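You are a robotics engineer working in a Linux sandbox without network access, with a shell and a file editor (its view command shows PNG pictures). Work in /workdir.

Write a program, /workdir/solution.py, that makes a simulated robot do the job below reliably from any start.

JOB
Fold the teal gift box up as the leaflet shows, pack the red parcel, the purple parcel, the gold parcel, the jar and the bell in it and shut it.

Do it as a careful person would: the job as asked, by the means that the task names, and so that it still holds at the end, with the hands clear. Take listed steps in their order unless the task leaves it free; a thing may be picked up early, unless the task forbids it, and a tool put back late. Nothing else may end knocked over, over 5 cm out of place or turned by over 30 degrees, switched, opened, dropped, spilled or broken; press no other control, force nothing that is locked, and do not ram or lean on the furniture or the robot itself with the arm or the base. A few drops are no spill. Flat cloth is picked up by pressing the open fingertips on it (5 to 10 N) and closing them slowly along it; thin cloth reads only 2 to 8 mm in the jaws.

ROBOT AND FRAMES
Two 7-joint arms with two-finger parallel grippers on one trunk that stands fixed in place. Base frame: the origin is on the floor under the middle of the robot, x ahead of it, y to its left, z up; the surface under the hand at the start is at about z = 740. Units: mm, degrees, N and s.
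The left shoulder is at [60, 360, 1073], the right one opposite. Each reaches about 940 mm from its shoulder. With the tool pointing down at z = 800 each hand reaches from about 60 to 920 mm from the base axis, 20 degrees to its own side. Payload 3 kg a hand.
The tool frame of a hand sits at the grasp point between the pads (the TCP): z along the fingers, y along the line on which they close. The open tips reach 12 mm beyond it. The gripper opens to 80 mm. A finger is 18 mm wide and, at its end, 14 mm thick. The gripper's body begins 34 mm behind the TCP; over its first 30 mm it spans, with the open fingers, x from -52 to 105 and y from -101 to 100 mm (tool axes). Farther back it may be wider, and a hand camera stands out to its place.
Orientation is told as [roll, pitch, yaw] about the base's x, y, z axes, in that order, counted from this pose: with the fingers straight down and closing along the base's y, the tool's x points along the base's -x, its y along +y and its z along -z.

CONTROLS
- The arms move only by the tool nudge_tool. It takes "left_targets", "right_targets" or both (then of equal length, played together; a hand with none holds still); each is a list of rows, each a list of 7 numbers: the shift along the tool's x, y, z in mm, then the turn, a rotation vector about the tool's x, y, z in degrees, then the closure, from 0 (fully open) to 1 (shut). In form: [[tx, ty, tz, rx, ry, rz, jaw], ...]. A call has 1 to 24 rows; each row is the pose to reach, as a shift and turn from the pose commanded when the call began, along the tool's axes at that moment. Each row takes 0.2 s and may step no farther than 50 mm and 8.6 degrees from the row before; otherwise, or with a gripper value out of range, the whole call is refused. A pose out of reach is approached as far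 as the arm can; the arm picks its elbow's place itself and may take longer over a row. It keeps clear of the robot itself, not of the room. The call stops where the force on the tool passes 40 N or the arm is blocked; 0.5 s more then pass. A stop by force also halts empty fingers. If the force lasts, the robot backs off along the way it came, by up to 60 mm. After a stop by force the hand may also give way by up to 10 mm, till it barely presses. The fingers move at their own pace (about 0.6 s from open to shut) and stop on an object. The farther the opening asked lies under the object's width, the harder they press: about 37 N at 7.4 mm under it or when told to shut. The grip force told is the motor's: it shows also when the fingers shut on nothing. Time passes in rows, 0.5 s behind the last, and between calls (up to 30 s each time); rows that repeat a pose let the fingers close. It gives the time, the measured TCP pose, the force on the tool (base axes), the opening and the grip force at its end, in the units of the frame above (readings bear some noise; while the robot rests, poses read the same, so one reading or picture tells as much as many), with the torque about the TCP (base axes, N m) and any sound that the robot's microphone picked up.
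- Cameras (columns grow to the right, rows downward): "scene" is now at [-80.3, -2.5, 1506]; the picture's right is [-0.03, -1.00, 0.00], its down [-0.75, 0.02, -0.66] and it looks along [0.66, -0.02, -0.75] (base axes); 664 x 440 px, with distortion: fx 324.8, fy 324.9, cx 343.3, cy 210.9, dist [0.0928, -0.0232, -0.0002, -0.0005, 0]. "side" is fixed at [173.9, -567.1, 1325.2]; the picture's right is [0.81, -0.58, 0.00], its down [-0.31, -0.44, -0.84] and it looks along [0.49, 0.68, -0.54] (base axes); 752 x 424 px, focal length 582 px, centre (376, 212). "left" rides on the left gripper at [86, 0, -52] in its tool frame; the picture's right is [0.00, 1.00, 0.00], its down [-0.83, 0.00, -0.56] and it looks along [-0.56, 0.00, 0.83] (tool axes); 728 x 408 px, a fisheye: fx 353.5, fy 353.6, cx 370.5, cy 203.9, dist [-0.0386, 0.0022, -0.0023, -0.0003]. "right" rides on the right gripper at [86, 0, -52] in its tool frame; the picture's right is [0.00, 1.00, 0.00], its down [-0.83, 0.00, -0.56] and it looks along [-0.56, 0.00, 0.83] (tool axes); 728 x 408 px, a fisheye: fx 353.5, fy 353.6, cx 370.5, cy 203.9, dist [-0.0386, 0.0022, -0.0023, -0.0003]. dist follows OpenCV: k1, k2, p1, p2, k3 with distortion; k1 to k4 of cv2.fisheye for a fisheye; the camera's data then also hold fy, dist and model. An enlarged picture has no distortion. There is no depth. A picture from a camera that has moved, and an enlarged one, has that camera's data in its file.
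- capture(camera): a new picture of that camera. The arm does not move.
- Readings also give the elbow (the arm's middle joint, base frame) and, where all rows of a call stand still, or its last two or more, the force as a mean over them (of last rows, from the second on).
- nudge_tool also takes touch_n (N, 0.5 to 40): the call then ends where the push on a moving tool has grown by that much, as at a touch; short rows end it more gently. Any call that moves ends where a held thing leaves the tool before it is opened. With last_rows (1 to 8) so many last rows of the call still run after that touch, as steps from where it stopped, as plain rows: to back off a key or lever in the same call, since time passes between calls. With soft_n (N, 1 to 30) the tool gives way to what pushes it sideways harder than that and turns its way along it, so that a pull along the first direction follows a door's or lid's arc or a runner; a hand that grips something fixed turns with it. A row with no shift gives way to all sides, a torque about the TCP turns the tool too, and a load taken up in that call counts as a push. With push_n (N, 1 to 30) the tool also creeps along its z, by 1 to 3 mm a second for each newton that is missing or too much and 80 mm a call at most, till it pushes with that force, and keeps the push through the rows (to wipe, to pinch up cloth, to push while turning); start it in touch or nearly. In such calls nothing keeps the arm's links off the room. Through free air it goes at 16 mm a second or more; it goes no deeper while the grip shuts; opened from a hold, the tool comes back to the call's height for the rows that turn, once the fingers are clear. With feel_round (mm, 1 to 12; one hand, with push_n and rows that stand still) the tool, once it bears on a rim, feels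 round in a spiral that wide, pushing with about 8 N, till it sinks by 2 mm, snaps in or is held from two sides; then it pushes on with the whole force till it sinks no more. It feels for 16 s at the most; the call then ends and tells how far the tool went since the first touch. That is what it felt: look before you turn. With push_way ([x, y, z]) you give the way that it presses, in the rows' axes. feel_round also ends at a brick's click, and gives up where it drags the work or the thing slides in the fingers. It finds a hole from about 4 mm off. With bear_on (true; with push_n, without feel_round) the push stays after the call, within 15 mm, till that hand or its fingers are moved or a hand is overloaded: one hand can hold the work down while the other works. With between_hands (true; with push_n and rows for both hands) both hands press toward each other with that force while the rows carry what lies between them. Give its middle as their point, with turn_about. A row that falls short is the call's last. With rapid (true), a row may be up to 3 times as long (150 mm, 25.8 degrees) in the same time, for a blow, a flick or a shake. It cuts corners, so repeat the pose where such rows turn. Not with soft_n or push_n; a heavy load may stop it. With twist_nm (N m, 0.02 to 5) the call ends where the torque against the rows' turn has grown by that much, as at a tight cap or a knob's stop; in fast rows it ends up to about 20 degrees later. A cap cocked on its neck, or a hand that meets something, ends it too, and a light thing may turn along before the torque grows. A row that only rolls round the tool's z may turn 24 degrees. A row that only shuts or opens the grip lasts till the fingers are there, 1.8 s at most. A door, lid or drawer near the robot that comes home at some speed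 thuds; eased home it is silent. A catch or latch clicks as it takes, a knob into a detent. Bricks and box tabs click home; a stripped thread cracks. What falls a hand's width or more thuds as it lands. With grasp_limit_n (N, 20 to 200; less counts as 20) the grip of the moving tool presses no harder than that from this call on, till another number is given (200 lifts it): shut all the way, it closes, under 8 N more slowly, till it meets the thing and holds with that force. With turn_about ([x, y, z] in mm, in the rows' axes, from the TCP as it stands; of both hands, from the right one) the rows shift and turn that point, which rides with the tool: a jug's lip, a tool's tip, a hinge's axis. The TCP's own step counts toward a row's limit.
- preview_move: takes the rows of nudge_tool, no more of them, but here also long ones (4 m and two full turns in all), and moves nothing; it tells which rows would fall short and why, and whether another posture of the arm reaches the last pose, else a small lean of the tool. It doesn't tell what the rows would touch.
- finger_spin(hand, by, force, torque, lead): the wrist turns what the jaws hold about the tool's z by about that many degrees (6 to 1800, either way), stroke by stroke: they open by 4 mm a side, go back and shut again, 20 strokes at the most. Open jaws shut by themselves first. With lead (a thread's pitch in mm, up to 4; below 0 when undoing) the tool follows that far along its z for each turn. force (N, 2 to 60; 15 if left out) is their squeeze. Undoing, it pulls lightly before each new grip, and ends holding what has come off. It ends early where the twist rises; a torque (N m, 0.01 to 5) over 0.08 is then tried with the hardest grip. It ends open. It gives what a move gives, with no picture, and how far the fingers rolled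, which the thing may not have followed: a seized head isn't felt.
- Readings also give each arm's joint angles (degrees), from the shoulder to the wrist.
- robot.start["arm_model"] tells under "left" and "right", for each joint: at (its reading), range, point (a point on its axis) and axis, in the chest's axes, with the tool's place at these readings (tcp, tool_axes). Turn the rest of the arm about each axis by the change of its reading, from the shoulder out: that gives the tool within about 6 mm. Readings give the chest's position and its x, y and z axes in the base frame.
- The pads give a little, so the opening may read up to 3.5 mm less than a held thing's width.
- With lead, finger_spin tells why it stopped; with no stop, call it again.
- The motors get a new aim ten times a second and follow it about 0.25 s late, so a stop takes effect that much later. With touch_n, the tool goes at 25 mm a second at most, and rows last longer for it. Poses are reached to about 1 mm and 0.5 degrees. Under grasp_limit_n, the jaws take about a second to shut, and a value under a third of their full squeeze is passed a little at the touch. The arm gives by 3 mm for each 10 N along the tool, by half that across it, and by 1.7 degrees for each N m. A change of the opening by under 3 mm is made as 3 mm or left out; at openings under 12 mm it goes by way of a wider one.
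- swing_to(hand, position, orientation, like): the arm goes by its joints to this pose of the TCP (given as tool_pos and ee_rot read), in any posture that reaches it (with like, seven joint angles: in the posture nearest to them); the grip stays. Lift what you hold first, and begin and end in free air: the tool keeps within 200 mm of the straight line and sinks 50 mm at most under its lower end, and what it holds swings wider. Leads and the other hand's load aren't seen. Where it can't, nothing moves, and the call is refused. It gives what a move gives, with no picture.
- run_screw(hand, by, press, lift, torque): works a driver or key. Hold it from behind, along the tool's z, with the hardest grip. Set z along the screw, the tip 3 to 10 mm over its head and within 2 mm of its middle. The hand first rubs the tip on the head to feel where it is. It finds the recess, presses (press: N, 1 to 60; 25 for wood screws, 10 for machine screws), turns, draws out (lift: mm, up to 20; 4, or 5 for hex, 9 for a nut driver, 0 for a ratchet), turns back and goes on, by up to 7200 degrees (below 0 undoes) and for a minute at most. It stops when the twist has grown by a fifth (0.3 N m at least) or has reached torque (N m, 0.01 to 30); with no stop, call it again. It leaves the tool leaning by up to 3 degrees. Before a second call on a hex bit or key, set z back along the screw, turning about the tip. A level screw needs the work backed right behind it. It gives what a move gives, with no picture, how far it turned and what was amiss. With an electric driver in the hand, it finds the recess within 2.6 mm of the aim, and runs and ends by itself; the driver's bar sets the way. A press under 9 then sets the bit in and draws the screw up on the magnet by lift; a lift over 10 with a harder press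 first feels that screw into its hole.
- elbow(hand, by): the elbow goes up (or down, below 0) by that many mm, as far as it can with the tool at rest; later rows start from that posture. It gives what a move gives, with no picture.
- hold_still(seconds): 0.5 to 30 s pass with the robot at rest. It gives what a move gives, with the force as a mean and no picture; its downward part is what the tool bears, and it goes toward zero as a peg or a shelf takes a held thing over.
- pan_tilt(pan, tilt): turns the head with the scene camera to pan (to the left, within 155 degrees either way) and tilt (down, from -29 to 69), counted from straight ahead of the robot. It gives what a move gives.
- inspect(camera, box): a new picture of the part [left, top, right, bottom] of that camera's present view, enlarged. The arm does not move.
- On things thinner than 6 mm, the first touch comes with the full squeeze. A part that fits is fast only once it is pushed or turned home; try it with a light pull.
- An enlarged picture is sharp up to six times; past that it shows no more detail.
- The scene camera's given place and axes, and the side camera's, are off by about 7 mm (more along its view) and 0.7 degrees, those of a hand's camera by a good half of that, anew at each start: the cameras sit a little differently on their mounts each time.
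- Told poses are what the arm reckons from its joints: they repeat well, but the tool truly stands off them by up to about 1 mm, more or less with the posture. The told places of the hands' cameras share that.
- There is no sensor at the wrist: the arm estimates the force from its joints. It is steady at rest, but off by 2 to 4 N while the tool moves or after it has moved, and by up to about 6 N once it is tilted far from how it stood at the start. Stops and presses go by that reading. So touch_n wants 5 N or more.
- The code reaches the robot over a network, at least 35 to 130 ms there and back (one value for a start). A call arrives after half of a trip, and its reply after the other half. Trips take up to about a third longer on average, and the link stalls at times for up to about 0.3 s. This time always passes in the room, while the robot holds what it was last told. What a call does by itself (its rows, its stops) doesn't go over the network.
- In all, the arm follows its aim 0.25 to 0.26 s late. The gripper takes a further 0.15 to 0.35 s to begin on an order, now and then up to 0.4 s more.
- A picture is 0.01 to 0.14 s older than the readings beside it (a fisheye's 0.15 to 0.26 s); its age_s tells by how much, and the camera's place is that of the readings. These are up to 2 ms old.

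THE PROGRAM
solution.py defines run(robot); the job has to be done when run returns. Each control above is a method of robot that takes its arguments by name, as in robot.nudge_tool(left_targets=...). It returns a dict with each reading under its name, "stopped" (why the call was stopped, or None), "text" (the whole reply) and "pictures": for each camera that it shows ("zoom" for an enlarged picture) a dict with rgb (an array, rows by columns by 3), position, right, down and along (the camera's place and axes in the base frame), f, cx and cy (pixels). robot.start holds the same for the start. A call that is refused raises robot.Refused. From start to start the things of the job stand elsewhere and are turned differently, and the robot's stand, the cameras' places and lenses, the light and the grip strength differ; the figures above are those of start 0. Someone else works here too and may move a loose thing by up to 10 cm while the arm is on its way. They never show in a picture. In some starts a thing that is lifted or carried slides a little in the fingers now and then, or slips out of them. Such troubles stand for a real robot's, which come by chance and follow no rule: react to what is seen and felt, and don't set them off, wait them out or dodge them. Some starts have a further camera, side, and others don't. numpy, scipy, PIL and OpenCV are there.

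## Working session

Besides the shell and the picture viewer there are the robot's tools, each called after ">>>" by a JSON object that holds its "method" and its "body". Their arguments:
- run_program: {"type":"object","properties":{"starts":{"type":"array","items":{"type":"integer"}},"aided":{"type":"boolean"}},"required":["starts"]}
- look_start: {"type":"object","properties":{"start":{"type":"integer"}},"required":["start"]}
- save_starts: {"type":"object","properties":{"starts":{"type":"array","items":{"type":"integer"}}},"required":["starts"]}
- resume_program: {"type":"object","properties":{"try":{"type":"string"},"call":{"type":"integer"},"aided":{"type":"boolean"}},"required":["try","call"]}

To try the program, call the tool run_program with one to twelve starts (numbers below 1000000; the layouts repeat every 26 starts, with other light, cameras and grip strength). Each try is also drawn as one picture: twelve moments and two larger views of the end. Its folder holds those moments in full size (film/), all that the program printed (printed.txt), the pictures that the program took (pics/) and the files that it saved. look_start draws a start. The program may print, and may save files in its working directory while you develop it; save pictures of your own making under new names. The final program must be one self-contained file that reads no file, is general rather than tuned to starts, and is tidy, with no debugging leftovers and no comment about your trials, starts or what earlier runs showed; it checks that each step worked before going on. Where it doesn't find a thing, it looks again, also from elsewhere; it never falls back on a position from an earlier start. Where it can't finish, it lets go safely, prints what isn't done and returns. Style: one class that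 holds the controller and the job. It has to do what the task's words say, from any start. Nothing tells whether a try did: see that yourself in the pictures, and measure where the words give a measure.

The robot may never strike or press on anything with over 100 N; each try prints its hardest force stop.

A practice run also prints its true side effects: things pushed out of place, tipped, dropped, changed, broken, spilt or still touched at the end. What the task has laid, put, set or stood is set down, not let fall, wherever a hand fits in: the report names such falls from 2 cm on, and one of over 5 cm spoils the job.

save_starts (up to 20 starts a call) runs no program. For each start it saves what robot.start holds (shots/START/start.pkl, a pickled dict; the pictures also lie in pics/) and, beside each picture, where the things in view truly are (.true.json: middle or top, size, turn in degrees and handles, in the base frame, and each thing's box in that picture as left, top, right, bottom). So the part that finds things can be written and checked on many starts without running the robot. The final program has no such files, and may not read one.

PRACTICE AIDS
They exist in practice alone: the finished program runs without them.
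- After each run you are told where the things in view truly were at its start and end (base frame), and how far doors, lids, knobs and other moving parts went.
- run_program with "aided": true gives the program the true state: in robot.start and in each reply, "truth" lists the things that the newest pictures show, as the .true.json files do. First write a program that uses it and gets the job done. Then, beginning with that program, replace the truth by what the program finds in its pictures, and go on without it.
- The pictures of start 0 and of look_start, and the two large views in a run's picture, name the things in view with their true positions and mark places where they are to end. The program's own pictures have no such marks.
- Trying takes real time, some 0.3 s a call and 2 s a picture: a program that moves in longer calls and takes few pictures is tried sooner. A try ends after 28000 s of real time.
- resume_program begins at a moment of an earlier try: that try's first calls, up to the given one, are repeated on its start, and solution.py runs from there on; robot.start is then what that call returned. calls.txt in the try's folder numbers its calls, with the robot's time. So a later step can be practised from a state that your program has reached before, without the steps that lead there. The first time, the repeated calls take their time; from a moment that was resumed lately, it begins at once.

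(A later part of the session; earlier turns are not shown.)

>>> {"method": "run_program", "body": {"starts": [21,38,1,9,72,33,64,47,73,4], "aided": true}}

```text
start 21: the program ran to its end; ended at 185 s after 96 calls; force stops 0; side effects: none; picture: runs/089_start21/film.png
truly, at the start (base frame, mm): teal gift box middle [656.0, 169.0, 741.0], turned -29.0 degrees; red parcel middle [548.0, -86.0, 757.0], turned 163.0 degrees; teal gift box inside top [657.0, 171.0, 743.0], turned -29.0 degrees; purple parcel middle [646.0, -215.0, 757.0], turned -10.0 degrees; gold parcel middle [792.0, -71.0, 757.0], turned -147.0 degrees; jar middle [526.0, -219.0, 756.0], turned -113.0 degrees; bell middle [684.0, -89.0, 757.0], turned 24.0 degrees; teal gift box left side middle [530.0, 238.0, 741.0], turned to 0.0 degrees (shut 90.0, open 0.0); teal gift box left back ear middle [576.0, 323.0, 741.0], turned to 0.0 degrees (shut 90.0, open 0.0); teal gift box left front ear middle [482.0, 151.0, 741.0], turned to -0.0 degrees (shut 90.0, open 0.0); teal gift box back wall middle [703.0, 254.0, 741.0], turned to -0.0 degrees (shut 90.0, open 0.0); teal gift box front wall middle [610.0, 84.0, 741.0], turned to -0.0 degrees (shut 90.0, open 0.0); teal gift box left lid wing middle [630.0, 401.0, 741.0], turned to 0.0 degrees (shut 90.0, open 0.0); teal gift box wall top middle [597.0, 62.0, 741.0], turned to -0.0 degrees (shut 90.0, open 0.0); teal gift box inner wall middle [585.0, 39.0, 741.0], turned to 0.0 degrees (shut 90.0, open 0.0); teal gift box lid middle [747.0, 334.0, 741.0], turned to 0.0 degrees (shut 90.0, open 0.0)
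truly, at the end (base frame, mm): teal gift box middle [656.0, 169.0, 741.0], turned -29.0 degrees; red parcel middle [547.0, -86.0, 757.0], turned 163.0 degrees; teal gift box inside top [657.0, 171.0, 743.0], turned -29.0 degrees; purple parcel middle [647.0, -215.0, 757.0], turned -10.0 degrees; gold parcel middle [791.0, -72.0, 757.0], turned -147.0 degrees; jar middle [526.0, -219.0, 756.0], turned -113.0 degrees; bell middle [684.0, -89.0, 757.0], turned 24.0 degrees; rattle middle [523.0, 665.0, 780.0], turned -90.0 degrees; red wheel with axle middle [568.0, -470.0, 768.0], turned -69.0 degrees; red wheel with axle middle [648.0, -470.0, 768.0], turned -69.0 degrees; yellow seat middle [553.0, -345.0, 751.0], turned 3.0 degrees; teal gift box left lid wing middle [630.0, 401.0, 741.0], turned to 0.0 degrees (shut 90.0, open 0.0); silver parcel middle [523.0, 780.0, 757.0], turned -88.0 degrees; red saddle middle [648.0, -345.0, 760.0], turned -5.0 degrees; teal gift box left back ear middle [576.0, 323.0, 741.0], turned to 0.0 degrees (shut 90.0, open 0.0); wooden elephant middle [764.0, -452.0, 791.0], turned -86.0 degrees
truly, parts that move: teal gift box left side turns from 90 (shut) to 0 (open) degrees: 0 at the start, 0 to 0 on the way, 0 at the end; teal gift box left back ear turns from 90 (shut) to 0 (open) degrees: 0 at the start, 0 to 0 on the way, 0 at the end; teal gift box left front ear turns from 90 (shut) to 0 (open) degrees: -0 at the start, -0 to -0 on the way, -0 at the end; teal gift box back wall turns from 90 (shut) to 0 (open) degrees: -0 at the start, -0 to -0 on the way, -0 at the end; teal gift box front wall turns from 90 (shut) to 0 (open) degrees: -0 at the start, -0 to -0 on the way, -0 at the end; teal gift box left lid wing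 turns from 90 (shut) to 0 (open) degrees: 0 at the start, 0 to 0 on the way, 0 at the end; teal gift box wall top turns from 90 (shut) to 0 (open) degrees: -0 at the start, -0 to -0 on the way, -0 at the end; teal gift box inner wall turns from 90 (shut) to 0 (open) degrees: 0 at the start, 0 to 0 on the way, 0 at the end

start 38: the program ran to its end; ended at 363 s after 180 calls; force stops 0; side effects: none; picture: runs/089_start38/film.png
truly, at the start (base frame, mm): teal gift box middle [601.0, 323.0, 741.0], turned 14.0 degrees; red parcel middle [496.0, 24.0, 757.0], turned -20.0 degrees; teal gift box inside top [601.0, 324.0, 743.0], turned 14.0 degrees; purple parcel middle [595.0, -87.0, 757.0], turned -45.0 degrees; gold parcel middle [774.0, 47.0, 757.0], turned -115.0 degrees; jar middle [817.0, -78.0, 756.0], turned 142.0 degrees; bell middle [698.0, -48.0, 757.0], turned -92.0 degrees; red saddle middle [598.0, -245.0, 760.0], turned -5.0 degrees; yellow seat middle [503.0, -245.0, 751.0], turned 3.0 degrees; teal gift box left side middle [462.0, 288.0, 741.0], turned to 0.0 degrees (shut 90.0, open 0.0); red wheel with axle middle [598.0, -370.0, 768.0], turned -69.0 degrees; teal gift box left front ear middle [486.0, 192.0, 741.0], turned to -0.0 degrees (shut 90.0, open 0.0); teal gift box left back ear middle [439.0, 381.0, 741.0], turned to 0.0 degrees (shut 90.0, open 0.0); wooden elephant middle [714.0, -351.0, 791.0], turned -86.0 degrees; red wheel with axle middle [518.0, -370.0, 768.0], turned -69.0 degrees; teal gift box front wall middle [625.0, 229.0, 741.0], turned to -0.0 degrees (shut 90.0, open 0.0)
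truly, at the end (base frame, mm): teal gift box middle [601.0, 323.0, 741.0], turned 14.0 degrees; red parcel middle [497.0, 24.0, 757.0], turned -20.0 degrees; teal gift box inside top [601.0, 324.0, 743.0], turned 14.0 degrees; purple parcel middle [595.0, -87.0, 757.0], turned -44.0 degrees; gold parcel middle [773.0, 46.0, 757.0], turned -115.0 degrees; jar middle [817.0, -78.0, 756.0], turned 142.0 degrees; bell middle [698.0, -48.0, 757.0], turned -92.0 degrees; teal gift box lid flap middle [535.0, 590.0, 741.0], turned to 0.0 degrees (shut 90.0, open 0.0); teal gift box lid middle [556.0, 505.0, 741.0], turned to 0.0 degrees (shut 90.0, open 0.0); teal gift box left lid wing middle [425.0, 476.0, 741.0], turned to 0.0 degrees (shut 90.0, open 0.0); teal gift box back wall middle [578.0, 417.0, 741.0], turned to -0.0 degrees (shut 90.0, open 0.0); red wheel with axle middle [518.0, -370.0, 768.0], turned -69.0 degrees; teal gift box left back ear middle [439.0, 381.0, 741.0], turned to 0.0 degrees (shut 90.0, open 0.0); rattle middle [473.0, 765.0, 780.0], turned -90.0 degrees; red wheel with axle middle [598.0, -370.0, 768.0], turned -69.0 degrees; teal gift box right lid wing middle [685.0, 541.0, 741.0], turned to 0.0 degrees (shut 90.0, open 0.0)
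truly, parts that move: teal gift box left side turns from 90 (shut) to 0 (open) degrees: 0 at the start, 0 to 0 on the way, 0 at the end; teal gift box left front ear turns from 90 (shut) to 0 (open) degrees: -0 at the start, -0 to -0 on the way, -0 at the end; teal gift box left back ear turns from 90 (shut) to 0 (open) degrees: 0 at the start, 0 to 0 on the way, 0 at the end; teal gift box front wall turns from 90 (shut) to 0 (open) degrees: -0 at the start, -0 to -0 on the way, -0 at the end; teal gift box lid flap turns from 90 (shut) to 0 (open) degrees: 0 at the start, 0 to 0 on the way, 0 at the end; teal gift box left lid wing turns from 90 (shut) to 0 (open) degrees: 0 at the start, 0 to 0 on the way, 0 at the end; teal gift box lid turns from 90 (shut) to 0 (open) degrees: 0 at the start, 0 to 0 on the way, 0 at the end; teal gift box back wall turns from 90 (shut) to 0 (open) degrees: -0 at the start, -0 to -0 on the way, -0 at the end

start 1: the program ran to its end; ended at 206 s after 116 calls; force stops 0; side effects: none; picture: runs/089_start1/film.png
truly, at the start (base frame, mm): teal gift box middle [667.0, 306.0, 741.0], turned 4.0 degrees; red parcel middle [556.0, 25.0, 757.0], turned 176.0 degrees; teal gift box inside top [666.0, 308.0, 743.0], turned 4.0 degrees; purple parcel middle [682.0, 33.0, 757.0], turned -87.0 degrees; gold parcel middle [867.0, -4.0, 757.0], turned 28.0 degrees; jar middle [763.0, -117.0, 756.0], turned 19.0 degrees; bell middle [545.0, -74.0, 757.0], turned -55.0 degrees; teal gift box left back ear middle [516.0, 392.0, 741.0], turned to 0.0 degrees (shut 90.0, open 0.0); red saddle middle [648.0, -245.0, 760.0], turned -5.0 degrees; yellow seat middle [553.0, -245.0, 751.0], turned 3.0 degrees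; teal gift box left side middle [523.0, 296.0, 741.0], turned to 0.0 degrees (shut 90.0, open 0.0); teal gift box left lid wing middle [520.0, 488.0, 741.0], turned to 0.0 degrees (shut 90.0, open 0.0); teal gift box back wall middle [660.0, 403.0, 741.0], turned to -0.0 degrees (shut 90.0, open 0.0); red wheel with axle middle [568.0, -370.0, 768.0], turned -69.0 degrees; red wheel with axle middle [648.0, -370.0, 768.0], turned -69.0 degrees; teal gift box lid middle [654.0, 494.0, 741.0], turned to 0.0 degrees (shut 90.0, open 0.0)
truly, at the end (base frame, mm): teal gift box middle [667.0, 306.0, 741.0], turned 4.0 degrees; red parcel middle [557.0, 25.0, 757.0], turned 176.0 degrees; teal gift box inside top [666.0, 308.0, 743.0], turned 4.0 degrees; purple parcel middle [683.0, 32.0, 757.0], turned -87.0 degrees; gold parcel middle [867.0, -4.0, 757.0], turned 28.0 degrees; jar middle [763.0, -117.0, 756.0], turned 19.0 degrees; bell middle [545.0, -74.0, 757.0], turned -55.0 degrees; teal gift box left lid wing middle [520.0, 488.0, 741.0], turned to 0.0 degrees (shut 90.0, open 0.0); teal gift box left back ear middle [516.0, 392.0, 741.0], turned to 0.0 degrees (shut 90.0, open 0.0); rattle middle [523.0, 765.0, 780.0], turned -90.0 degrees; teal gift box lid flap middle [648.0, 581.0, 741.0], turned to 0.0 degrees (shut 90.0, open 0.0); red wheel with axle middle [568.0, -370.0, 768.0], turned -69.0 degrees; teal gift box lid middle [654.0, 494.0, 741.0], turned to 0.0 degrees (shut 90.0, open 0.0); teal gift box back wall middle [660.0, 403.0, 741.0], turned to -0.0 degrees (shut 90.0, open 0.0); red wheel with axle middle [648.0, -370.0, 768.0], turned -69.0 degrees; teal gift box left side middle [523.0, 296.0, 741.0], turned to 0.0 degrees (shut 90.0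, open 0.0)
truly, parts that move: teal gift box left back ear turns from 90 (shut) to 0 (open) degrees: 0 at the start, 0 to 0 on the way, 0 at the end; teal gift box left side turns from 90 (shut) to 0 (open) degrees: 0 at the start, 0 to 0 on the way, 0 at the end; teal gift box left lid wing turns from 90 (shut) to 0 (open) degrees: 0 at the start, 0 to 0 on the way, 0 at the end; teal gift box back wall turns from 90 (shut) to 0 (open) degrees: -0 at the start, -0 to -0 on the way, -0 at the end; teal gift box lid turns from 90 (shut) to 0 (open) degrees: 0 at the start, 0 to 0 on the way, 0 at the end; teal gift box lid flap turns from 90 (shut) to 0 (open) degrees: 0 at the start, 0 to 0 on the way, 0 at the end; teal gift box left front ear turns from 90 (shut) to 0 (open) degrees: -0 at the start, -0 to -0 on the way, -0 at the end; teal gift box inner wall turns from 90 (shut) to 0 (open) degrees: 0 at the start, 0 to 0 on the way, 0 at the end

start 9: the program ran to its end; ended at 326 s after 180 calls; force stops 0; side effects: none; picture: runs/089_start9/film.png
truly, at the start (base frame, mm): teal gift box middle [598.0, 191.0, 741.0], turned 27.0 degrees; red parcel middle [555.0, -41.0, 757.0], turned 4.0 degrees; teal gift box inside top [597.0, 192.0, 743.0], turned 27.0 degrees; purple parcel middle [666.0, -168.0, 757.0], turned 40.0 degrees; gold parcel middle [444.0, -98.0, 757.0], turned -95.0 degrees; jar middle [757.0, -212.0, 756.0], turned 0.0 degrees; bell middle [558.0, -177.0, 757.0], turned -159.0 degrees; teal gift box back wall middle [554.0, 277.0, 741.0], turned to -0.0 degrees (shut 90.0, open 0.0); teal gift box lid middle [512.0, 358.0, 741.0], turned to -0.0 degrees (shut 90.0, open 0.0); teal gift box left back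 ear middle [426.0, 210.0, 741.0], turned to 0.0 degrees (shut 90.0, open 0.0); red saddle middle [598.0, -345.0, 760.0], turned -5.0 degrees; teal gift box left lid wing middle [392.0, 299.0, 741.0], turned to 0.0 degrees (shut 90.0, open 0.0); teal gift box left side middle [470.0, 125.0, 741.0], turned to 0.0 degrees (shut 90.0, open 0.0); yellow seat middle [503.0, -345.0, 751.0], turned 3.0 degrees; teal gift box right back ear middle [682.0, 342.0, 741.0], turned to 0.0 degrees (shut 90.0, open 0.0); teal gift box lid flap middle [472.0, 436.0, 741.0], turned to 0.0 degrees (shut 90.0, open 0.0)
truly, at the end (base frame, mm): teal gift box middle [598.0, 191.0, 741.0], turned 27.0 degrees; red parcel middle [555.0, -42.0, 757.0], turned 5.0 degrees; teal gift box inside top [597.0, 192.0, 743.0], turned 27.0 degrees; purple parcel middle [667.0, -168.0, 757.0], turned 41.0 degrees; gold parcel middle [445.0, -98.0, 757.0], turned -94.0 degrees; jar middle [757.0, -212.0, 756.0], turned 0.0 degrees; bell middle [558.0, -177.0, 757.0], turned -159.0 degrees; rattle middle [473.0, 665.0, 780.0], turned -90.0 degrees; red wheel with axle middle [518.0, -470.0, 768.0], turned -69.0 degrees; red wheel with axle middle [598.0, -470.0, 768.0], turned -69.0 degrees; teal gift box lid flap middle [472.0, 436.0, 741.0], turned to 0.0 degrees (shut 90.0, open 0.0); yellow seat middle [503.0, -345.0, 751.0], turned 3.0 degrees; wooden elephant middle [714.0, -452.0, 791.0], turned -86.0 degrees; teal gift box lid middle [512.0, 358.0, 741.0], turned to -0.0 degrees (shut 90.0, open 0.0); teal gift box right lid wing middle [630.0, 422.0, 741.0], turned to 0.0 degrees (shut 90.0, open 0.0); red saddle middle [598.0, -345.0, 760.0], turned -5.0 degrees
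truly, parts that move: teal gift box back wall turns from 90 (shut) to 0 (open) degrees: -0 at the start, -0 to -0 on the way, -0 at the end; teal gift box lid turns from 90 (shut) to 0 (open) degrees: -0 at the start, -0 to -0 on the way, -0 at the end; teal gift box left back ear turns from 90 (shut) to 0 (open) degrees: 0 at the start, 0 to 0 on the way, 0 at the end; teal gift box left lid wing turns from 90 (shut) to 0 (open) degrees: 0 at the start, 0 to 0 on the way, 0 at the end; teal gift box left side turns from 90 (shut) to 0 (open) degrees: 0 at the start, 0 to 0 on the way, 0 at the end; teal gift box right back ear turns from 90 (shut) to 0 (open) degrees: 0 at the start, 0 to 0 on the way, 0 at the end; teal gift box lid flap turns from 90 (shut) to 0 (open) degrees: 0 at the start, 0 to 0 on the way, 0 at the end; teal gift box right lid wing turns from 90 (shut) to 0 (open) degrees: 0 at the start, 0 to 0 on the way, 0 at the end

start 72: the program ran to its end; ended at 235 s after 127 calls; force stops 0; side effects: none; picture: runs/089_start72/film.png
truly, at the start (base frame, mm): teal gift box middle [716.0, 222.0, 741.0], turned -1.0 degrees; red parcel middle [679.0, -84.0, 757.0], turned -72.0 degrees; teal gift box inside top [716.0, 223.0, 743.0], turned -1.0 degrees; purple parcel middle [697.0, -227.0, 757.0], turned -68.0 degrees; gold parcel middle [885.0, -185.0, 757.0], turned 151.0 degrees; jar middle [613.0, -191.0, 756.0], turned 149.0 degrees; bell middle [778.0, -214.0, 757.0], turned -80.0 degrees; yellow seat middle [653.0, -345.0, 751.0], turned 3.0 degrees; red wheel with axle middle [668.0, -470.0, 768.0], turned -69.0 degrees; red saddle middle [748.0, -345.0, 760.0], turned -5.0 degrees; teal gift box left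 side middle [572.0, 224.0, 741.0], turned to 0.0 degrees (shut 90.0, open 0.0); teal gift box left back ear middle [574.0, 321.0, 741.0], turned to 0.0 degrees (shut 90.0, open 0.0); teal gift box left front ear middle [570.0, 125.0, 741.0], turned to -0.0 degrees (shut 90.0, open 0.0); red wheel with axle middle [748.0, -470.0, 768.0], turned -69.0 degrees; teal gift box left lid wing middle [585.0, 415.0, 741.0], turned to 0.0 degrees (shut 90.0, open 0.0); teal gift box back wall middle [718.0, 319.0, 741.0], turned to -0.0 degrees (shut 90.0, open 0.0)
truly, at the end (base frame, mm): teal gift box middle [716.0, 222.0, 741.0], turned -1.0 degrees; red parcel middle [679.0, -83.0, 757.0], turned -72.0 degrees; teal gift box inside top [716.0, 223.0, 743.0], turned -1.0 degrees; purple parcel middle [696.0, -226.0, 757.0], turned -68.0 degrees; gold parcel middle [885.0, -185.0, 757.0], turned 151.0 degrees; jar middle [613.0, -191.0, 756.0], turned 149.0 degrees; bell middle [778.0, -214.0, 757.0], turned -80.0 degrees; rattle middle [623.0, 665.0, 780.0], turned -90.0 degrees; teal gift box left lid wing middle [585.0, 415.0, 741.0], turned to 0.0 degrees (shut 90.0, open 0.0); red wheel with axle middle [668.0, -470.0, 768.0], turned -69.0 degrees; teal gift box left back ear middle [574.0, 321.0, 741.0], turned to 0.0 degrees (shut 90.0, open 0.0); teal gift box lid flap middle [721.0, 497.0, 741.0], turned to 0.0 degrees (shut 90.0, open 0.0); yellow seat middle [653.0, -345.0, 751.0], turned 3.0 degrees; red wheel with axle middle [748.0, -470.0, 768.0], turned -69.0 degrees; silver parcel middle [623.0, 780.0, 757.0], turned -88.0 degrees; teal gift box lid middle [719.0, 410.0, 741.0], turned to 0.0 degrees (shut 90.0, open 0.0)
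truly, parts that move: teal gift box left side turns from 90 (shut) to 0 (open) degrees: 0 at the start, 0 to 0 on the way, 0 at the end; teal gift box left back ear turns from 90 (shut) to 0 (open) degrees: 0 at the start, 0 to 0 on the way, 0 at the end; teal gift box left front ear turns from 90 (shut) to 0 (open) degrees: -0 at the start, -0 to -0 on the way, -0 at the end; teal gift box left lid wing turns from 90 (shut) to 0 (open) degrees: 0 at the start, 0 to 0 on the way, 0 at the end; teal gift box back wall turns from 90 (shut) to 0 (open) degrees: -0 at the start, -0 to -0 on the way, -0 at the end; teal gift box lid flap turns from 90 (shut) to 0 (open) degrees: 0 at the start, 0 to 0 on the way, 0 at the end; teal gift box lid turns from 90 (shut) to 0 (open) degrees: 0 at the start, 0 to 0 on the way, 0 at the end; teal gift box inner wall turns from 90 (shut) to 0 (open) degrees: 0 at the start, 0 to 0 on the way, 0 at the end

start 33: the program ran to its end; ended at 222 s after 119 calls; force stops 0; side effects: none; picture: runs/089_start33/film.png
truly, at the start (base frame, mm): teal gift box middle [666.0, 207.0, 741.0], turned -28.0 degrees; red parcel middle [825.0, -292.0, 757.0], turned -111.0 degrees; teal gift box inside top [667.0, 208.0, 743.0], turned -28.0 degrees; purple parcel middle [653.0, -138.0, 757.0], turned -75.0 degrees; gold parcel middle [894.0, -152.0, 757.0], turned -103.0 degrees; jar middle [559.0, -95.0, 756.0], turned 145.0 degrees; bell middle [614.0, -244.0, 757.0], turned -4.0 degrees; teal gift box left front ear middle [492.0, 187.0, 741.0], turned to -0.0 degrees (shut 90.0, open 0.0); teal gift box front wall middle [621.0, 121.0, 741.0], turned to -0.0 degrees (shut 90.0, open 0.0); teal gift box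 wall top middle [608.0, 98.0, 741.0], turned to -0.0 degrees (shut 90.0, open 0.0); teal gift box inner wall middle [596.0, 76.0, 741.0], turned to 0.0 degrees (shut 90.0, open 0.0); teal gift box left side middle [539.0, 274.0, 741.0], turned to 0.0 degrees (shut 90.0, open 0.0); yellow seat middle [603.0, -395.0, 751.0], turned 3.0 degrees; red saddle middle [698.0, -395.0, 760.0], turned -5.0 degrees; teal gift box left back ear middle [584.0, 359.0, 741.0], turned to 0.0 degrees (shut 90.0, open 0.0); teal gift box back wall middle [712.0, 292.0, 741.0], turned to -0.0 degrees (shut 90.0, open 0.0)
truly, at the end (base frame, mm): teal gift box middle [666.0, 207.0, 741.0], turned -28.0 degrees; red parcel middle [825.0, -291.0, 757.0], turned -110.0 degrees; teal gift box inside top [667.0, 208.0, 743.0], turned -28.0 degrees; purple parcel middle [653.0, -139.0, 757.0], turned -74.0 degrees; gold parcel middle [894.0, -152.0, 757.0], turned -103.0 degrees; jar middle [559.0, -95.0, 756.0], turned 145.0 degrees; bell middle [614.0, -244.0, 757.0], turned -4.0 degrees; rattle middle [573.0, 615.0, 780.0], turned -90.0 degrees; red wheel with axle middle [618.0, -520.0, 768.0], turned -69.0 degrees; yellow seat middle [603.0, -395.0, 751.0], turned 3.0 degrees; red wheel with axle middle [698.0, -520.0, 768.0], turned -69.0 degrees; teal gift box left lid wing middle [638.0, 438.0, 741.0], turned to 0.0 degrees (shut 90.0, open 0.0); silver parcel middle [573.0, 730.0, 757.0], turned -88.0 degrees; teal gift box left back ear middle [584.0, 359.0, 741.0], turned to 0.0 degrees (shut 90.0, open 0.0); red saddle middle [698.0, -395.0, 760.0], turned -5.0 degrees; teal gift box left side middle [539.0, 274.0, 741.0], turned to 0.0 degrees (shut 90.0, open 0.0)
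truly, parts that move: teal gift box left front ear turns from 90 (shut) to 0 (open) degrees: -0 at the start, -0 to -0 on the way, -0 at the end; teal gift box front wall turns from 90 (shut) to 0 (open) degrees: -0 at the start, -0 to -0 on the way, -0 at the end; teal gift box wall top turns from 90 (shut) to 0 (open) degrees: -0 at the start, -0 to -0 on the way, -0 at the end; teal gift box inner wall turns from 90 (shut) to 0 (open) degrees: 0 at the start, 0 to 0 on the way, 0 at the end; teal gift box left side turns from 90 (shut) to 0 (open) degrees: 0 at the start, 0 to 0 on the way, 0 at the end; teal gift box left back ear turns from 90 (shut) to 0 (open) degrees: 0 at the start, 0 to 0 on the way, 0 at the end; teal gift box back wall turns from 90 (shut) to 0 (open) degrees: -0 at the start, -0 to -0 on the way, -0 at the end; teal gift box left lid wing turns from 90 (shut) to 0 (open) degrees: 0 at the start, 0 to 0 on the way, 0 at the end

start 64: the program ran to its end; ended at 336 s after 182 calls; force stops 0; side effects: none; picture: runs/089_start64/film.png
truly, at the start (base frame, mm): teal gift box middle [601.0, 323.0, 741.0], turned 14.0 degrees; red parcel middle [496.0, 24.0, 757.0], turned -20.0 degrees; teal gift box inside top [601.0, 324.0, 743.0], turned 14.0 degrees; purple parcel middle [595.0, -87.0, 757.0], turned -45.0 degrees; gold parcel middle [774.0, 47.0, 757.0], turned -115.0 degrees; jar middle [817.0, -78.0, 756.0], turned 142.0 degrees; bell middle [698.0, -48.0, 757.0], turned -92.0 degrees; teal gift box back wall middle [578.0, 417.0, 741.0], turned to -0.0 degrees (shut 90.0, open 0.0); teal gift box left side middle [462.0, 288.0, 741.0], turned to 0.0 degrees (shut 90.0, open 0.0); teal gift box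 front wall middle [625.0, 229.0, 741.0], turned to -0.0 degrees (shut 90.0, open 0.0); teal gift box left back ear middle [439.0, 381.0, 741.0], turned to 0.0 degrees (shut 90.0, open 0.0); teal gift box wall top middle [631.0, 204.0, 741.0], turned to -0.0 degrees (shut 90.0, open 0.0); teal gift box lid middle [556.0, 505.0, 741.0], turned to 0.0 degrees (shut 90.0, open 0.0); teal gift box left front ear middle [486.0, 192.0, 741.0], turned to -0.0 degrees (shut 90.0, open 0.0); teal gift box right side middle [741.0, 358.0, 741.0], turned to 0.0 degrees (shut 90.0, open 0.0); red saddle middle [598.0, -245.0, 760.0], turned -5.0 degrees
truly, at the end (base frame, mm): teal gift box middle [601.0, 323.0, 741.0], turned 14.0 degrees; red parcel middle [497.0, 23.0, 757.0], turned -19.0 degrees; teal gift box inside top [601.0, 324.0, 743.0], turned 14.0 degrees; purple parcel middle [595.0, -88.0, 757.0], turned -45.0 degrees; gold parcel middle [774.0, 46.0, 757.0], turned -116.0 degrees; jar middle [817.0, -78.0, 756.0], turned 142.0 degrees; bell middle [698.0, -48.0, 757.0], turned -92.0 degrees; teal gift box lid flap middle [535.0, 590.0, 741.0], turned to 0.0 degrees (shut 90.0, open 0.0); teal gift box lid middle [556.0, 505.0, 741.0], turned to 0.0 degrees (shut 90.0, open 0.0); teal gift box left lid wing middle [425.0, 476.0, 741.0], turned to 0.0 degrees (shut 90.0, open 0.0); red wheel with axle middle [518.0, -370.0, 768.0], turned -69.0 degrees; teal gift box back wall middle [578.0, 417.0, 741.0], turned to -0.0 degrees (shut 90.0, open 0.0); teal gift box left back ear middle [439.0, 381.0, 741.0], turned to 0.0 degrees (shut 90.0, open 0.0); rattle middle [473.0, 765.0, 780.0], turned -90.0 degrees; red wheel with axle middle [598.0, -370.0, 768.0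], turned -69.0 degrees; teal gift box right lid wing middle [685.0, 541.0, 741.0], turned to 0.0 degrees (shut 90.0, open 0.0)
truly, parts that move: teal gift box back wall turns from 90 (shut) to 0 (open) degrees: -0 at the start, -0 to -0 on the way, -0 at the end; teal gift box left side turns from 90 (shut) to 0 (open) degrees: 0 at the start, 0 to 0 on the way, 0 at the end; teal gift box front wall turns from 90 (shut) to 0 (open) degrees: -0 at the start, -0 to -0 on the way, -0 at the end; teal gift box left back ear turns from 90 (shut) to 0 (open) degrees: 0 at the start, 0 to 0 on the way, 0 at the end; teal gift box wall top turns from 90 (shut) to 0 (open) degrees: -0 at the start, -0 to -0 on the way, -0 at the end; teal gift box lid turns from 90 (shut) to 0 (open) degrees: 0 at the start, 0 to 0 on the way, 0 at the end; teal gift box left front ear turns from 90 (shut) to 0 (open) degrees: -0 at the start, -0 to -0 on the way, -0 at the end; teal gift box right side turns from 90 (shut) to 0 (open) degrees: 0 at the start, 0 to 0 on the way, 0 at the end

start 47: the program ran to its end; ended at 305 s after 169 calls; force stops 0; side effects: none; picture: runs/089_start47/film.png
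truly, at the start (base frame, mm): teal gift box middle [656.0, 169.0, 741.0], turned -29.0 degrees; red parcel middle [548.0, -86.0, 757.0], turned 163.0 degrees; teal gift box inside top [657.0, 171.0, 743.0], turned -29.0 degrees; purple parcel middle [646.0, -215.0, 757.0], turned -10.0 degrees; gold parcel middle [792.0, -71.0, 757.0], turned -147.0 degrees; jar middle [526.0, -219.0, 756.0], turned -113.0 degrees; bell middle [685.0, -89.0, 757.0], turned 24.0 degrees; yellow seat middle [553.0, -345.0, 751.0], turned 3.0 degrees; red saddle middle [648.0, -345.0, 760.0], turned -5.0 degrees; red wheel with axle middle [568.0, -470.0, 768.0], turned -69.0 degrees; red wheel with axle middle [648.0, -470.0, 768.0], turned -69.0 degrees; teal gift box left side middle [530.0, 238.0, 741.0], turned to 0.0 degrees (shut 90.0, open 0.0); teal gift box front wall middle [610.0, 84.0, 741.0], turned to -0.0 degrees (shut 90.0, open 0.0); teal gift box left front ear middle [482.0, 151.0, 741.0], turned to -0.0 degrees (shut 90.0, open 0.0); wooden elephant middle [764.0, -451.0, 791.0], turned -86.0 degrees; teal gift box wall top middle [597.0, 62.0, 741.0], turned to -0.0 degrees (shut 90.0, open 0.0)
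truly, at the end (base frame, mm): teal gift box middle [656.0, 169.0, 741.0], turned -29.0 degrees; red parcel middle [547.0, -85.0, 757.0], turned 164.0 degrees; teal gift box inside top [657.0, 171.0, 743.0], turned -29.0 degrees; purple parcel middle [646.0, -215.0, 757.0], turned -10.0 degrees; gold parcel middle [792.0, -71.0, 757.0], turned -147.0 degrees; jar middle [526.0, -219.0, 756.0], turned -113.0 degrees; bell middle [685.0, -89.0, 757.0], turned 24.0 degrees; rattle middle [523.0, 665.0, 780.0], turned -90.0 degrees; red wheel with axle middle [568.0, -470.0, 768.0], turned -69.0 degrees; red wheel with axle middle [648.0, -470.0, 768.0], turned -69.0 degrees; yellow seat middle [553.0, -345.0, 751.0], turned 3.0 degrees; teal gift box left lid wing middle [630.0, 401.0, 741.0], turned to 0.0 degrees (shut 90.0, open 0.0); silver parcel middle [523.0, 780.0, 757.0], turned -88.0 degrees; red saddle middle [648.0, -345.0, 760.0], turned -5.0 degrees; teal gift box left back ear middle [576.0, 323.0, 741.0], turned to 0.0 degrees (shut 90.0, open 0.0); wooden elephant middle [764.0, -451.0, 791.0], turned -86.0 degrees
truly, parts that move: teal gift box left side turns from 90 (shut) to 0 (open) degrees: 0 at the start, 0 to 0 on the way, 0 at the end; teal gift box front wall turns from 90 (shut) to 0 (open) degrees: -0 at the start, -0 to -0 on the way, -0 at the end; teal gift box left front ear turns from 90 (shut) to 0 (open) degrees: -0 at the start, -0 to -0 on the way, -0 at the end; teal gift box wall top turns from 90 (shut) to 0 (open) degrees: -0 at the start, -0 to -0 on the way, -0 at the end; teal gift box left lid wing turns from 90 (shut) to 0 (open) degrees: 0 at the start, 0 to 0 on the way, 0 at the end; teal gift box left back ear turns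 from 90 (shut) to 0 (open) degrees: 0 at the start, 0 to 0 on the way, 0 at the end; teal gift box inner wall turns from 90 (shut) to 0 (open) degrees: 0 at the start, 0 to 0 on the way, 0 at the end; teal gift box right front ear turns from 90 (shut) to 0 (open) degrees: -0 at the start, -0 to -0 on the way, -0 at the end

start 73: the program ran to its end; ended at 315 s after 174 calls; force stops 0; side effects: none; picture: runs/089_start73/film.png
truly, at the start (base frame, mm): teal gift box middle [656.0, 169.0, 741.0], turned -29.0 degrees; red parcel middle [548.0, -86.0, 757.0], turned 163.0 degrees; teal gift box inside top [657.0, 171.0, 743.0], turned -29.0 degrees; purple parcel middle [646.0, -215.0, 757.0], turned -10.0 degrees; gold parcel middle [792.0, -71.0, 757.0], turned -147.0 degrees; jar middle [526.0, -219.0, 756.0], turned -113.0 degrees; bell middle [684.0, -89.0, 757.0], turned 24.0 degrees; yellow seat middle [553.0, -345.0, 751.0], turned 3.0 degrees; red saddle middle [648.0, -345.0, 760.0], turned -5.0 degrees; red wheel with axle middle [568.0, -470.0, 768.0], turned -69.0 degrees; red wheel with axle middle [648.0, -470.0, 768.0], turned -69.0 degrees; teal gift box left side middle [530.0, 238.0, 741.0], turned to 0.0 degrees (shut 90.0, open 0.0); teal gift box left front ear middle [482.0, 151.0, 741.0], turned to -0.0 degrees (shut 90.0, open 0.0); teal gift box left back ear middle [576.0, 323.0, 741.0], turned to 0.0 degrees (shut 90.0, open 0.0); teal gift box front wall middle [610.0, 84.0, 741.0], turned to -0.0 degrees (shut 90.0, open 0.0); wooden elephant middle [764.0, -452.0, 791.0], turned -86.0 degrees
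truly, at the end (base frame, mm): teal gift box middle [656.0, 169.0, 741.0], turned -29.0 degrees; red parcel middle [546.0, -86.0, 757.0], turned 163.0 degrees; teal gift box inside top [657.0, 171.0, 743.0], turned -29.0 degrees; purple parcel middle [646.0, -216.0, 757.0], turned -10.0 degrees; gold parcel middle [792.0, -71.0, 757.0], turned -147.0 degrees; jar middle [526.0, -219.0, 756.0], turned -113.0 degrees; bell middle [684.0, -89.0, 757.0], turned 24.0 degrees; rattle middle [523.0, 665.0, 780.0], turned -90.0 degrees; red wheel with axle middle [568.0, -470.0, 768.0], turned -69.0 degrees; red wheel with axle middle [648.0, -470.0, 768.0], turned -69.0 degrees; yellow seat middle [553.0, -345.0, 751.0], turned 3.0 degrees; teal gift box left lid wing middle [630.0, 401.0, 741.0], turned to 0.0 degrees (shut 90.0, open 0.0); silver parcel middle [523.0, 780.0, 757.0], turned -88.0 degrees; red saddle middle [648.0, -345.0, 760.0], turned -5.0 degrees; teal gift box left back ear middle [576.0, 323.0, 741.0], turned to 0.0 degrees (shut 90.0, open 0.0); wooden elephant middle [764.0, -452.0, 791.0], turned -86.0 degrees
truly, parts that move: teal gift box left side turns from 90 (shut) to 0 (open) degrees: 0 at the start, 0 to 0 on the way, 0 at the end; teal gift box left front ear turns from 90 (shut) to 0 (open) degrees: -0 at the start, -0 to -0 on the way, -0 at the end; teal gift box left back ear turns from 90 (shut) to 0 (open) degrees: 0 at the start, 0 to 0 on the way, 0 at the end; teal gift box front wall turns from 90 (shut) to 0 (open) degrees: -0 at the start, -0 to -0 on the way, -0 at the end; teal gift box left lid wing turns from 90 (shut) to 0 (open) degrees: 0 at the start, 0 to 0 on the way, 0 at the end; teal gift box inner wall turns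 from 90 (shut) to 0 (open) degrees: 0 at the start, 0 to 0 on the way, 0 at the end; teal gift box wall top turns from 90 (shut) to 0 (open) degrees: -0 at the start, -0 to -0 on the way, -0 at the end; teal gift box right front ear turns from 90 (shut) to 0 (open) degrees: -0 at the start, -0 to -0 on the way, -0 at the end

start 4: the program ran to its end; ended at 11 s after 7 calls; force stops 1, the hardest at 40 N; side effects: wish parcel purple is still touched; picture: runs/089_start4/film.png
truly, at the start (base frame, mm): teal gift box middle [588.0, 320.0, 741.0], turned -1.0 degrees; red parcel middle [481.0, -34.0, 757.0], turned -64.0 degrees; teal gift box inside top [588.0, 321.0, 743.0], turned -1.0 degrees; purple parcel middle [633.0, -62.0, 757.0], turned -171.0 degrees; gold parcel middle [603.0, 37.0, 757.0], turned -161.0 degrees; jar middle [593.0, -154.0, 756.0], turned 86.0 degrees; bell middle [761.0, -71.0, 757.0], turned 112.0 degrees; red saddle middle [598.0, -245.0, 760.0], turned -5.0 degrees; yellow seat middle [503.0, -245.0, 751.0], turned 3.0 degrees; red wheel with axle middle [518.0, -370.0, 768.0], turned -69.0 degrees; red wheel with axle middle [598.0, -370.0, 768.0], turned -69.0 degrees; teal gift box left front ear middle [442.0, 223.0, 741.0], turned to -0.0 degrees (shut 90.0, open 0.0); teal gift box left side middle [444.0, 322.0, 741.0], turned to 0.0 degrees (shut 90.0, open 0.0); teal gift box front wall middle [586.0, 223.0, 741.0], turned to -0.0 degrees (shut 90.0, open 0.0); teal gift box wall top middle [586.0, 197.0, 741.0], turned to -0.0 degrees (shut 90.0, open 0.0); teal gift box inner wall middle [585.0, 172.0, 741.0], turned to 0.0 degrees (shut 90.0, open 0.0)
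truly, at the end (base frame, mm): teal gift box middle [588.0, 320.0, 741.0], turned -1.0 degrees; red parcel middle [536.0, -70.0, 757.0], turned -64.0 degrees; teal gift box inside top [588.0, 321.0, 743.0], turned -1.0 degrees; purple parcel middle [634.0, -61.0, 757.0], turned -171.0 degrees; gold parcel middle [603.0, 37.0, 757.0], turned -161.0 degrees; jar middle [593.0, -154.0, 756.0], turned 86.0 degrees; bell middle [761.0, -71.0, 757.0], turned 112.0 degrees; yellow seat middle [503.0, -245.0, 751.0], turned 3.0 degrees; red saddle middle [598.0, -245.0, 760.0], turned -5.0 degrees; teal gift box inner wall middle [585.0, 172.0, 741.0], turned to 0.0 degrees (shut 90.0, open 0.0); red wheel with axle middle [518.0, -370.0, 768.0], turned -69.0 degrees; teal gift box wall top middle [586.0, 197.0, 741.0], turned to -0.0 degrees (shut 90.0, open 0.0); red wheel with axle middle [598.0, -370.0, 768.0], turned -69.0 degrees; teal gift box front wall middle [586.0, 223.0, 741.0], turned to -0.0 degrees (shut 90.0, open 0.0); teal gift box left lid wing middle [458.0, 513.0, 741.0], turned to 0.0 degrees (shut 90.0, open 0.0); teal gift box left front ear middle [442.0, 223.0, 741.0], turned to -0.0 degrees (shut 90.0, open 0.0)
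truly, parts that move: teal gift box left front ear turns from 90 (shut) to 0 (open) degrees: -0 at the start, -0 to -0 on the way, -0 at the end; teal gift box left side turns from 90 (shut) to 0 (open) degrees: 0 at the start, 0 to 0 on the way, 0 at the end; teal gift box front wall turns from 90 (shut) to 0 (open) degrees: -0 at the start, -0 to -0 on the way, -0 at the end; teal gift box wall top turns from 90 (shut) to 0 (open) degrees: -0 at the start, -0 to -0 on the way, -0 at the end; teal gift box inner wall turns from 90 (shut) to 0 (open) degrees: 0 at the start, 0 to 0 on the way, 0 at the end; teal gift box left lid wing turns from 90 (shut) to 0 (open) degrees: 0 at the start, 0 to 0 on the way, 0 at the end; teal gift box lid turns from 90 (shut) to 0 (open) degrees: 0 at the start, 0 to 0 on the way, 0 at the end; teal gift box left back ear turns from 90 (shut) to 0 (open) degrees: 0 at the start, 0 to 0 on the way, 0 at the end
EXCEPTION ^^^^^^^^^^^^^^^^^^^^^^^^^^^^^^^^^^^^^^^^^^^^^^
  File "/workdir/final.py", line 60, in check
    raise RuntimeError(trouble)
RuntimeError: stopped in row 3 (right hand): the force on the tool passed its limit at 40 N (the readings are from after the stop); the commanded pose is now the measured one
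```

```bash
cd /workdir; for d in runs/089_start*; do grep -E '^V|Err|far' $d/log.txt | sed "s/^\(V. ...\)/\1 ${d#*start}:/"; done | sort
```

```text
    raise RuntimeError(trouble)
RuntimeError: stopped in row 3 (right hand): the force on the tool passed its limit at 40 N (the readings are from after the stop); the commanded pose is now the measured one
V1 red 38: 48.1/12 48.1/12 48.1/11 48.1/11 48.1/11 48.1/12 48.1/12 [2.0]48.1/12 48.1/11 47.9/15 48.1/12 48.1/12 48.1/11 48.1/12 48.1/11 47.9/14 48.1/12 48.1/11 48.1/11 48.1/11 48.1/12 48.1/12 48.1/12 47.9/14 48.1/12
V1 red 64: 48.0/13 48.0/14 48.0/13 48.0/12 48.0/12 [1.9]48.0/11 [2.1]48.0/11 48.0/12 48.0/12 48.0/13 48.0/12 48.0/13 48.0/12 48.0/12 48.0/15 48.0/15 [1.9]48.0/12 48.0/14 48.0/11 48.0/12 [2.1]48.0/11 48.0/14 48.0/14 [2.1]48.0/11 [1.9]48.0/11
V2 gol 21: [1.9]47.2/11 47.3/9 [1.9]47.4/8 [1.9]47.3/9 47.0/11 47.2/10 47.0/12 [1.9]47.0/8 47.0/9 46.8/15
V2 gol 47: 48.5/7 48.5/8 48.5/8 48.5/8 48.5/8 48.5/8 48.5/7 48.5/8 48.5/7 48.5/8 48.5/7 48.5/8 48.5/9 48.5/7 48.5/8 48.5/8 48.5/8 48.5/8 48.5/8 48.5/7 48.5/8 48.5/8 [1.9]48.5/8 48.5/8 48.5/8
V2 gol 73: [1.9]48.1/11 [1.9]48.0/11 48.0/11 48.1/9 48.0/11 48.0/11 [2.0]48.0/11 48.0/11 48.0/11 48.0/12 48.0/11 48.0/12 48.1/10 48.0/12 48.0/12 [1.9]48.0/11 48.0/11 48.0/11 48.0/12 48.0/12 48.1/10 48.0/11 48.0/11 48.0/12 [1.9]48.0/11
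V2 gol 9: [1.9]47.3/6 46.9/8 46.9/8 46.9/8 46.9/8 46.9/8 46.9/8 46.9/8 46.9/9 46.9/8 46.9/8 46.9/8 46.9/9 46.9/8 46.9/8 [2.0]46.9/7 46.9/8 46.9/8 46.9/7 46.9/8 [1.9]46.9/8 46.9/7 46.8/14
V2 red 1: [1.9]47.5/10 47.5/12 47.5/12 47.5/12 47.5/12 47.5/12 47.5/12 47.5/13 47.5/12 [1.9]47.5/12 47.5/12 [2.0]47.5/12 47.5/12 47.5/12 47.5/12 47.5/12 47.5/12 [1.9]47.5/12 47.5/11 47.5/12 47.5/12 47.5/12 47.5/12 47.5/12 47.5/12
V3 pur 38: [2.2]48.0/12 48.0/12 [7.2]48.3/10 [7.1]48.2/10 [2.2]48.2/10 [2.2]48.2/10 [7.1]48.2/10 [2.2]48.2/10 [7.2]48.2/9 48.3/8 48.3/8 48.3/8 [7.1]48.2/9 48.3/8 48.3/8 [7.2]48.2/10 48.3/9 48.3/8 48.3/9 48.3/8 48.3/8 48.3/8 48.3/8 [1.9]48.3/8 48.3/8
V3 pur 64: [2.2]48.4/8 48.4/10 [2.2]48.4/9 48.4/10 48.4/10 [7.1]48.4/8 48.4/10 48.4/9 [2.1]48.4/8 48.4/10 [2.0]48.4/8 48.4/9 [7.0]48.4/8 [1.9]48.4/8 48.4/10 48.4/10 [2.3]48.4/10 48.4/9 48.4/10 48.4/10 [2.1]48.4/10 48.4/10 [1.9]48.4/8 [2.0]48.4/10 48.4/10
V3 red 72: [2.1]48.4/7 48.4/7 [2.3]48.4/7 48.4/7 48.4/7 48.4/7 48.4/7 [2.1]48.4/7 48.4/7 [1.9]48.4/7 48.4/8 [2.1]48.4/7 48.4/7 [6.9]48.4/7 [2.1]48.6/7 [2.1]48.4/7 48.4/9 48.4/8 [2.2]48.4/7 48.4/8 [2.1]48.4/7 [2.2]48.4/7 48.4/7 48.4/7 48.4/7
V4 pur 1: 47.5/16 47.2/17 47.5/15 [2.3]47.2/14 47.2/12 47.2/12 47.2/12 47.2/12 47.2/12 47.2/12 47.2/12 47.2/12 47.2/12 47.2/12 47.2/12 47.2/12 47.2/12 47.2/12 47.2/13 47.2/12 [2.0]47.2/13 47.2/12 47.2/12 47.2/12 47.2/12
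V4 red 21: [2.1]46.7/11
V4 red 33: 48.3/10 48.1/10 48.3/9 [2.1]48.3/10 48.3/10 [2.3]48.3/10 48.3/9 [1.9]48.3/9 48.3/9 48.1/11 48.3/9 48.1/10 48.3/9 48.3/10 48.3/9 48.3/10 48.3/11 48.3/9 48.3/10 [1.9]48.3/10 48.1/11 48.3/10 48.3/10 [2.0]48.3/10 48.1/10
V4 red 47: 48.5/9 48.5/8 48.5/8 48.5/9 48.5/8 48.5/8 48.5/9 48.5/8 48.5/8 48.5/8 48.5/8 48.5/8 48.5/8 48.5/8 48.5/8 48.5/8 48.5/8 48.5/8 48.5/8 48.5/8 48.5/8 48.5/8 48.5/8 48.5/8 48.5/8
V4 red 73: 47.9/12 [2.3]47.1/10 [2.1]47.2/8 47.2/9 [2.1]47.2/8 47.2/9 47.1/10 47.2/8 47.2/9 47.1/10 47.2/8 47.1/10 47.1/10 47.2/8 47.2/10 47.2/8 47.2/10 [1.9]47.2/8 47.1/10 47.1/10 47.1/10 [2.1]47.2/9 47.2/10 47.1/10 47.1/10
V4 red 9: [2.1]47.3/12 47.3/14 47.3/13 [2.0]47.3/12 [2.1]47.3/12 [2.2]47.3/12 [2.1]47.3/12 [2.0]47.3/11 47.3/15 [2.3]47.3/12 47.3/12 47.3/12 [2.3]47.3/12 47.3/13 [2.2]47.3/12 47.3/13 [2.1]47.3/11 [2.0]47.3/12 47.3/13 47.3/13 [1.9]47.1/11 47.1/10 [2.0]47.1/10 46.9/12 [2.1]47.1/11
V5 gol 38: 48.1/10 48.2/10 48.2/10 48.1/10 48.2/10 48.2/9 48.3/9 48.3/8 48.3/8 48.3/9 48.3/8 48.3/8 48.3/9 48.3/8 48.3/8 48.3/8 48.3/8 48.3/9 48.3/8 48.3/8 48.3/8 48.3/8 48.3/8 48.3/8 48.3/8
V5 gol 64: 48.4/10 [1.9]48.0/11 [2.1]48.4/8 48.4/7 48.4/7 48.4/10 48.4/8 48.4/7 48.4/7 48.4/9 48.4/10 48.0/11 48.0/11 48.4/8 48.4/8 48.4/7 48.4/9 48.4/10 48.4/10 48.4/8 48.4/7 48.4/10 48.4/9 48.4/7 48.4/7
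V5 pur 72: [2.2]48.4/7 48.4/8 48.4/6 48.4/7 48.4/8 48.4/6 48.4/8 [1.9]48.4/7 48.4/6 48.4/6 [2.2]48.4/7 48.4/6 48.4/8 48.4/6 48.4/7 48.4/6 48.4/7 [1.9]48.4/7 48.4/8 48.4/6 48.4/7 [2.1]48.4/7 48.4/6 48.4/6 48.4/7
V6 pur 21: [2.0]47.6/9 47.4/11 [1.9]47.6/9 [2.2]47.6/9 47.5/10 47.5/9 [2.1]47.6/9 [2.1]47.6/8 47.5/9 47.4/11 47.6/12 47.6/9 47.4/12 47.8/9 [2.2]47.8/9 47.8/8 47.6/11 47.5/9 47.5/12 [1.9]47.6/9 47.3/9 47.2/10 47.3/8 47.3/9 47.3/9
V6 pur 33: 48.5/7 48.3/8 48.3/8 48.3/8 [2.3]48.3/8 48.3/8 48.5/7 48.3/8 48.3/8 48.3/8 48.3/9 48.3/9 48.3/8 48.3/8 48.3/9 48.3/8 [2.0]48.3/8 48.5/7 48.3/8 48.3/8 48.3/8 48.5/7 48.3/8 [1.9]48.5/6 48.3/8
V6 pur 47: 48.5/7 48.5/6 48.8/6 48.8/5 48.5/5 48.5/5 48.5/6 48.5/6 48.5/6 48.5/5 48.5/6 48.5/5 48.5/5 48.5/5 48.5/6 48.5/6 48.5/5 48.5/7 48.5/6 48.5/6 48.5/5 48.5/6 48.5/5 48.5/6 48.5/5
V6 pur 73: 48.1/10 48.1/11 48.1/11 48.1/10 [1.9]48.3/9 48.3/9 48.1/11 48.1/9 48.1/10 48.1/10 48.1/11 [1.9]48.3/9 48.3/9 48.0/9 48.0/8 48.1/7 47.9/9 48.1/8 47.9/10 48.1/7 48.0/8 [1.9]48.0/9 47.9/10 48.1/8 48.0/8
V6 pur 9: 48.1/11 47.9/13 48.1/11 47.9/12 [1.9]48.1/10 47.9/12 47.9/14 47.9/12 [1.9]48.1/11 48.1/12 47.8/11 47.8/12 47.8/12 47.8/12 [2.0]47.8/12 47.9/10 47.9/10 47.9/11 47.9/10 47.9/10 47.9/10 47.8/12 47.9/10 47.8/12 47.9/10
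gold parcel far
gold parcel far
gold parcel far
```

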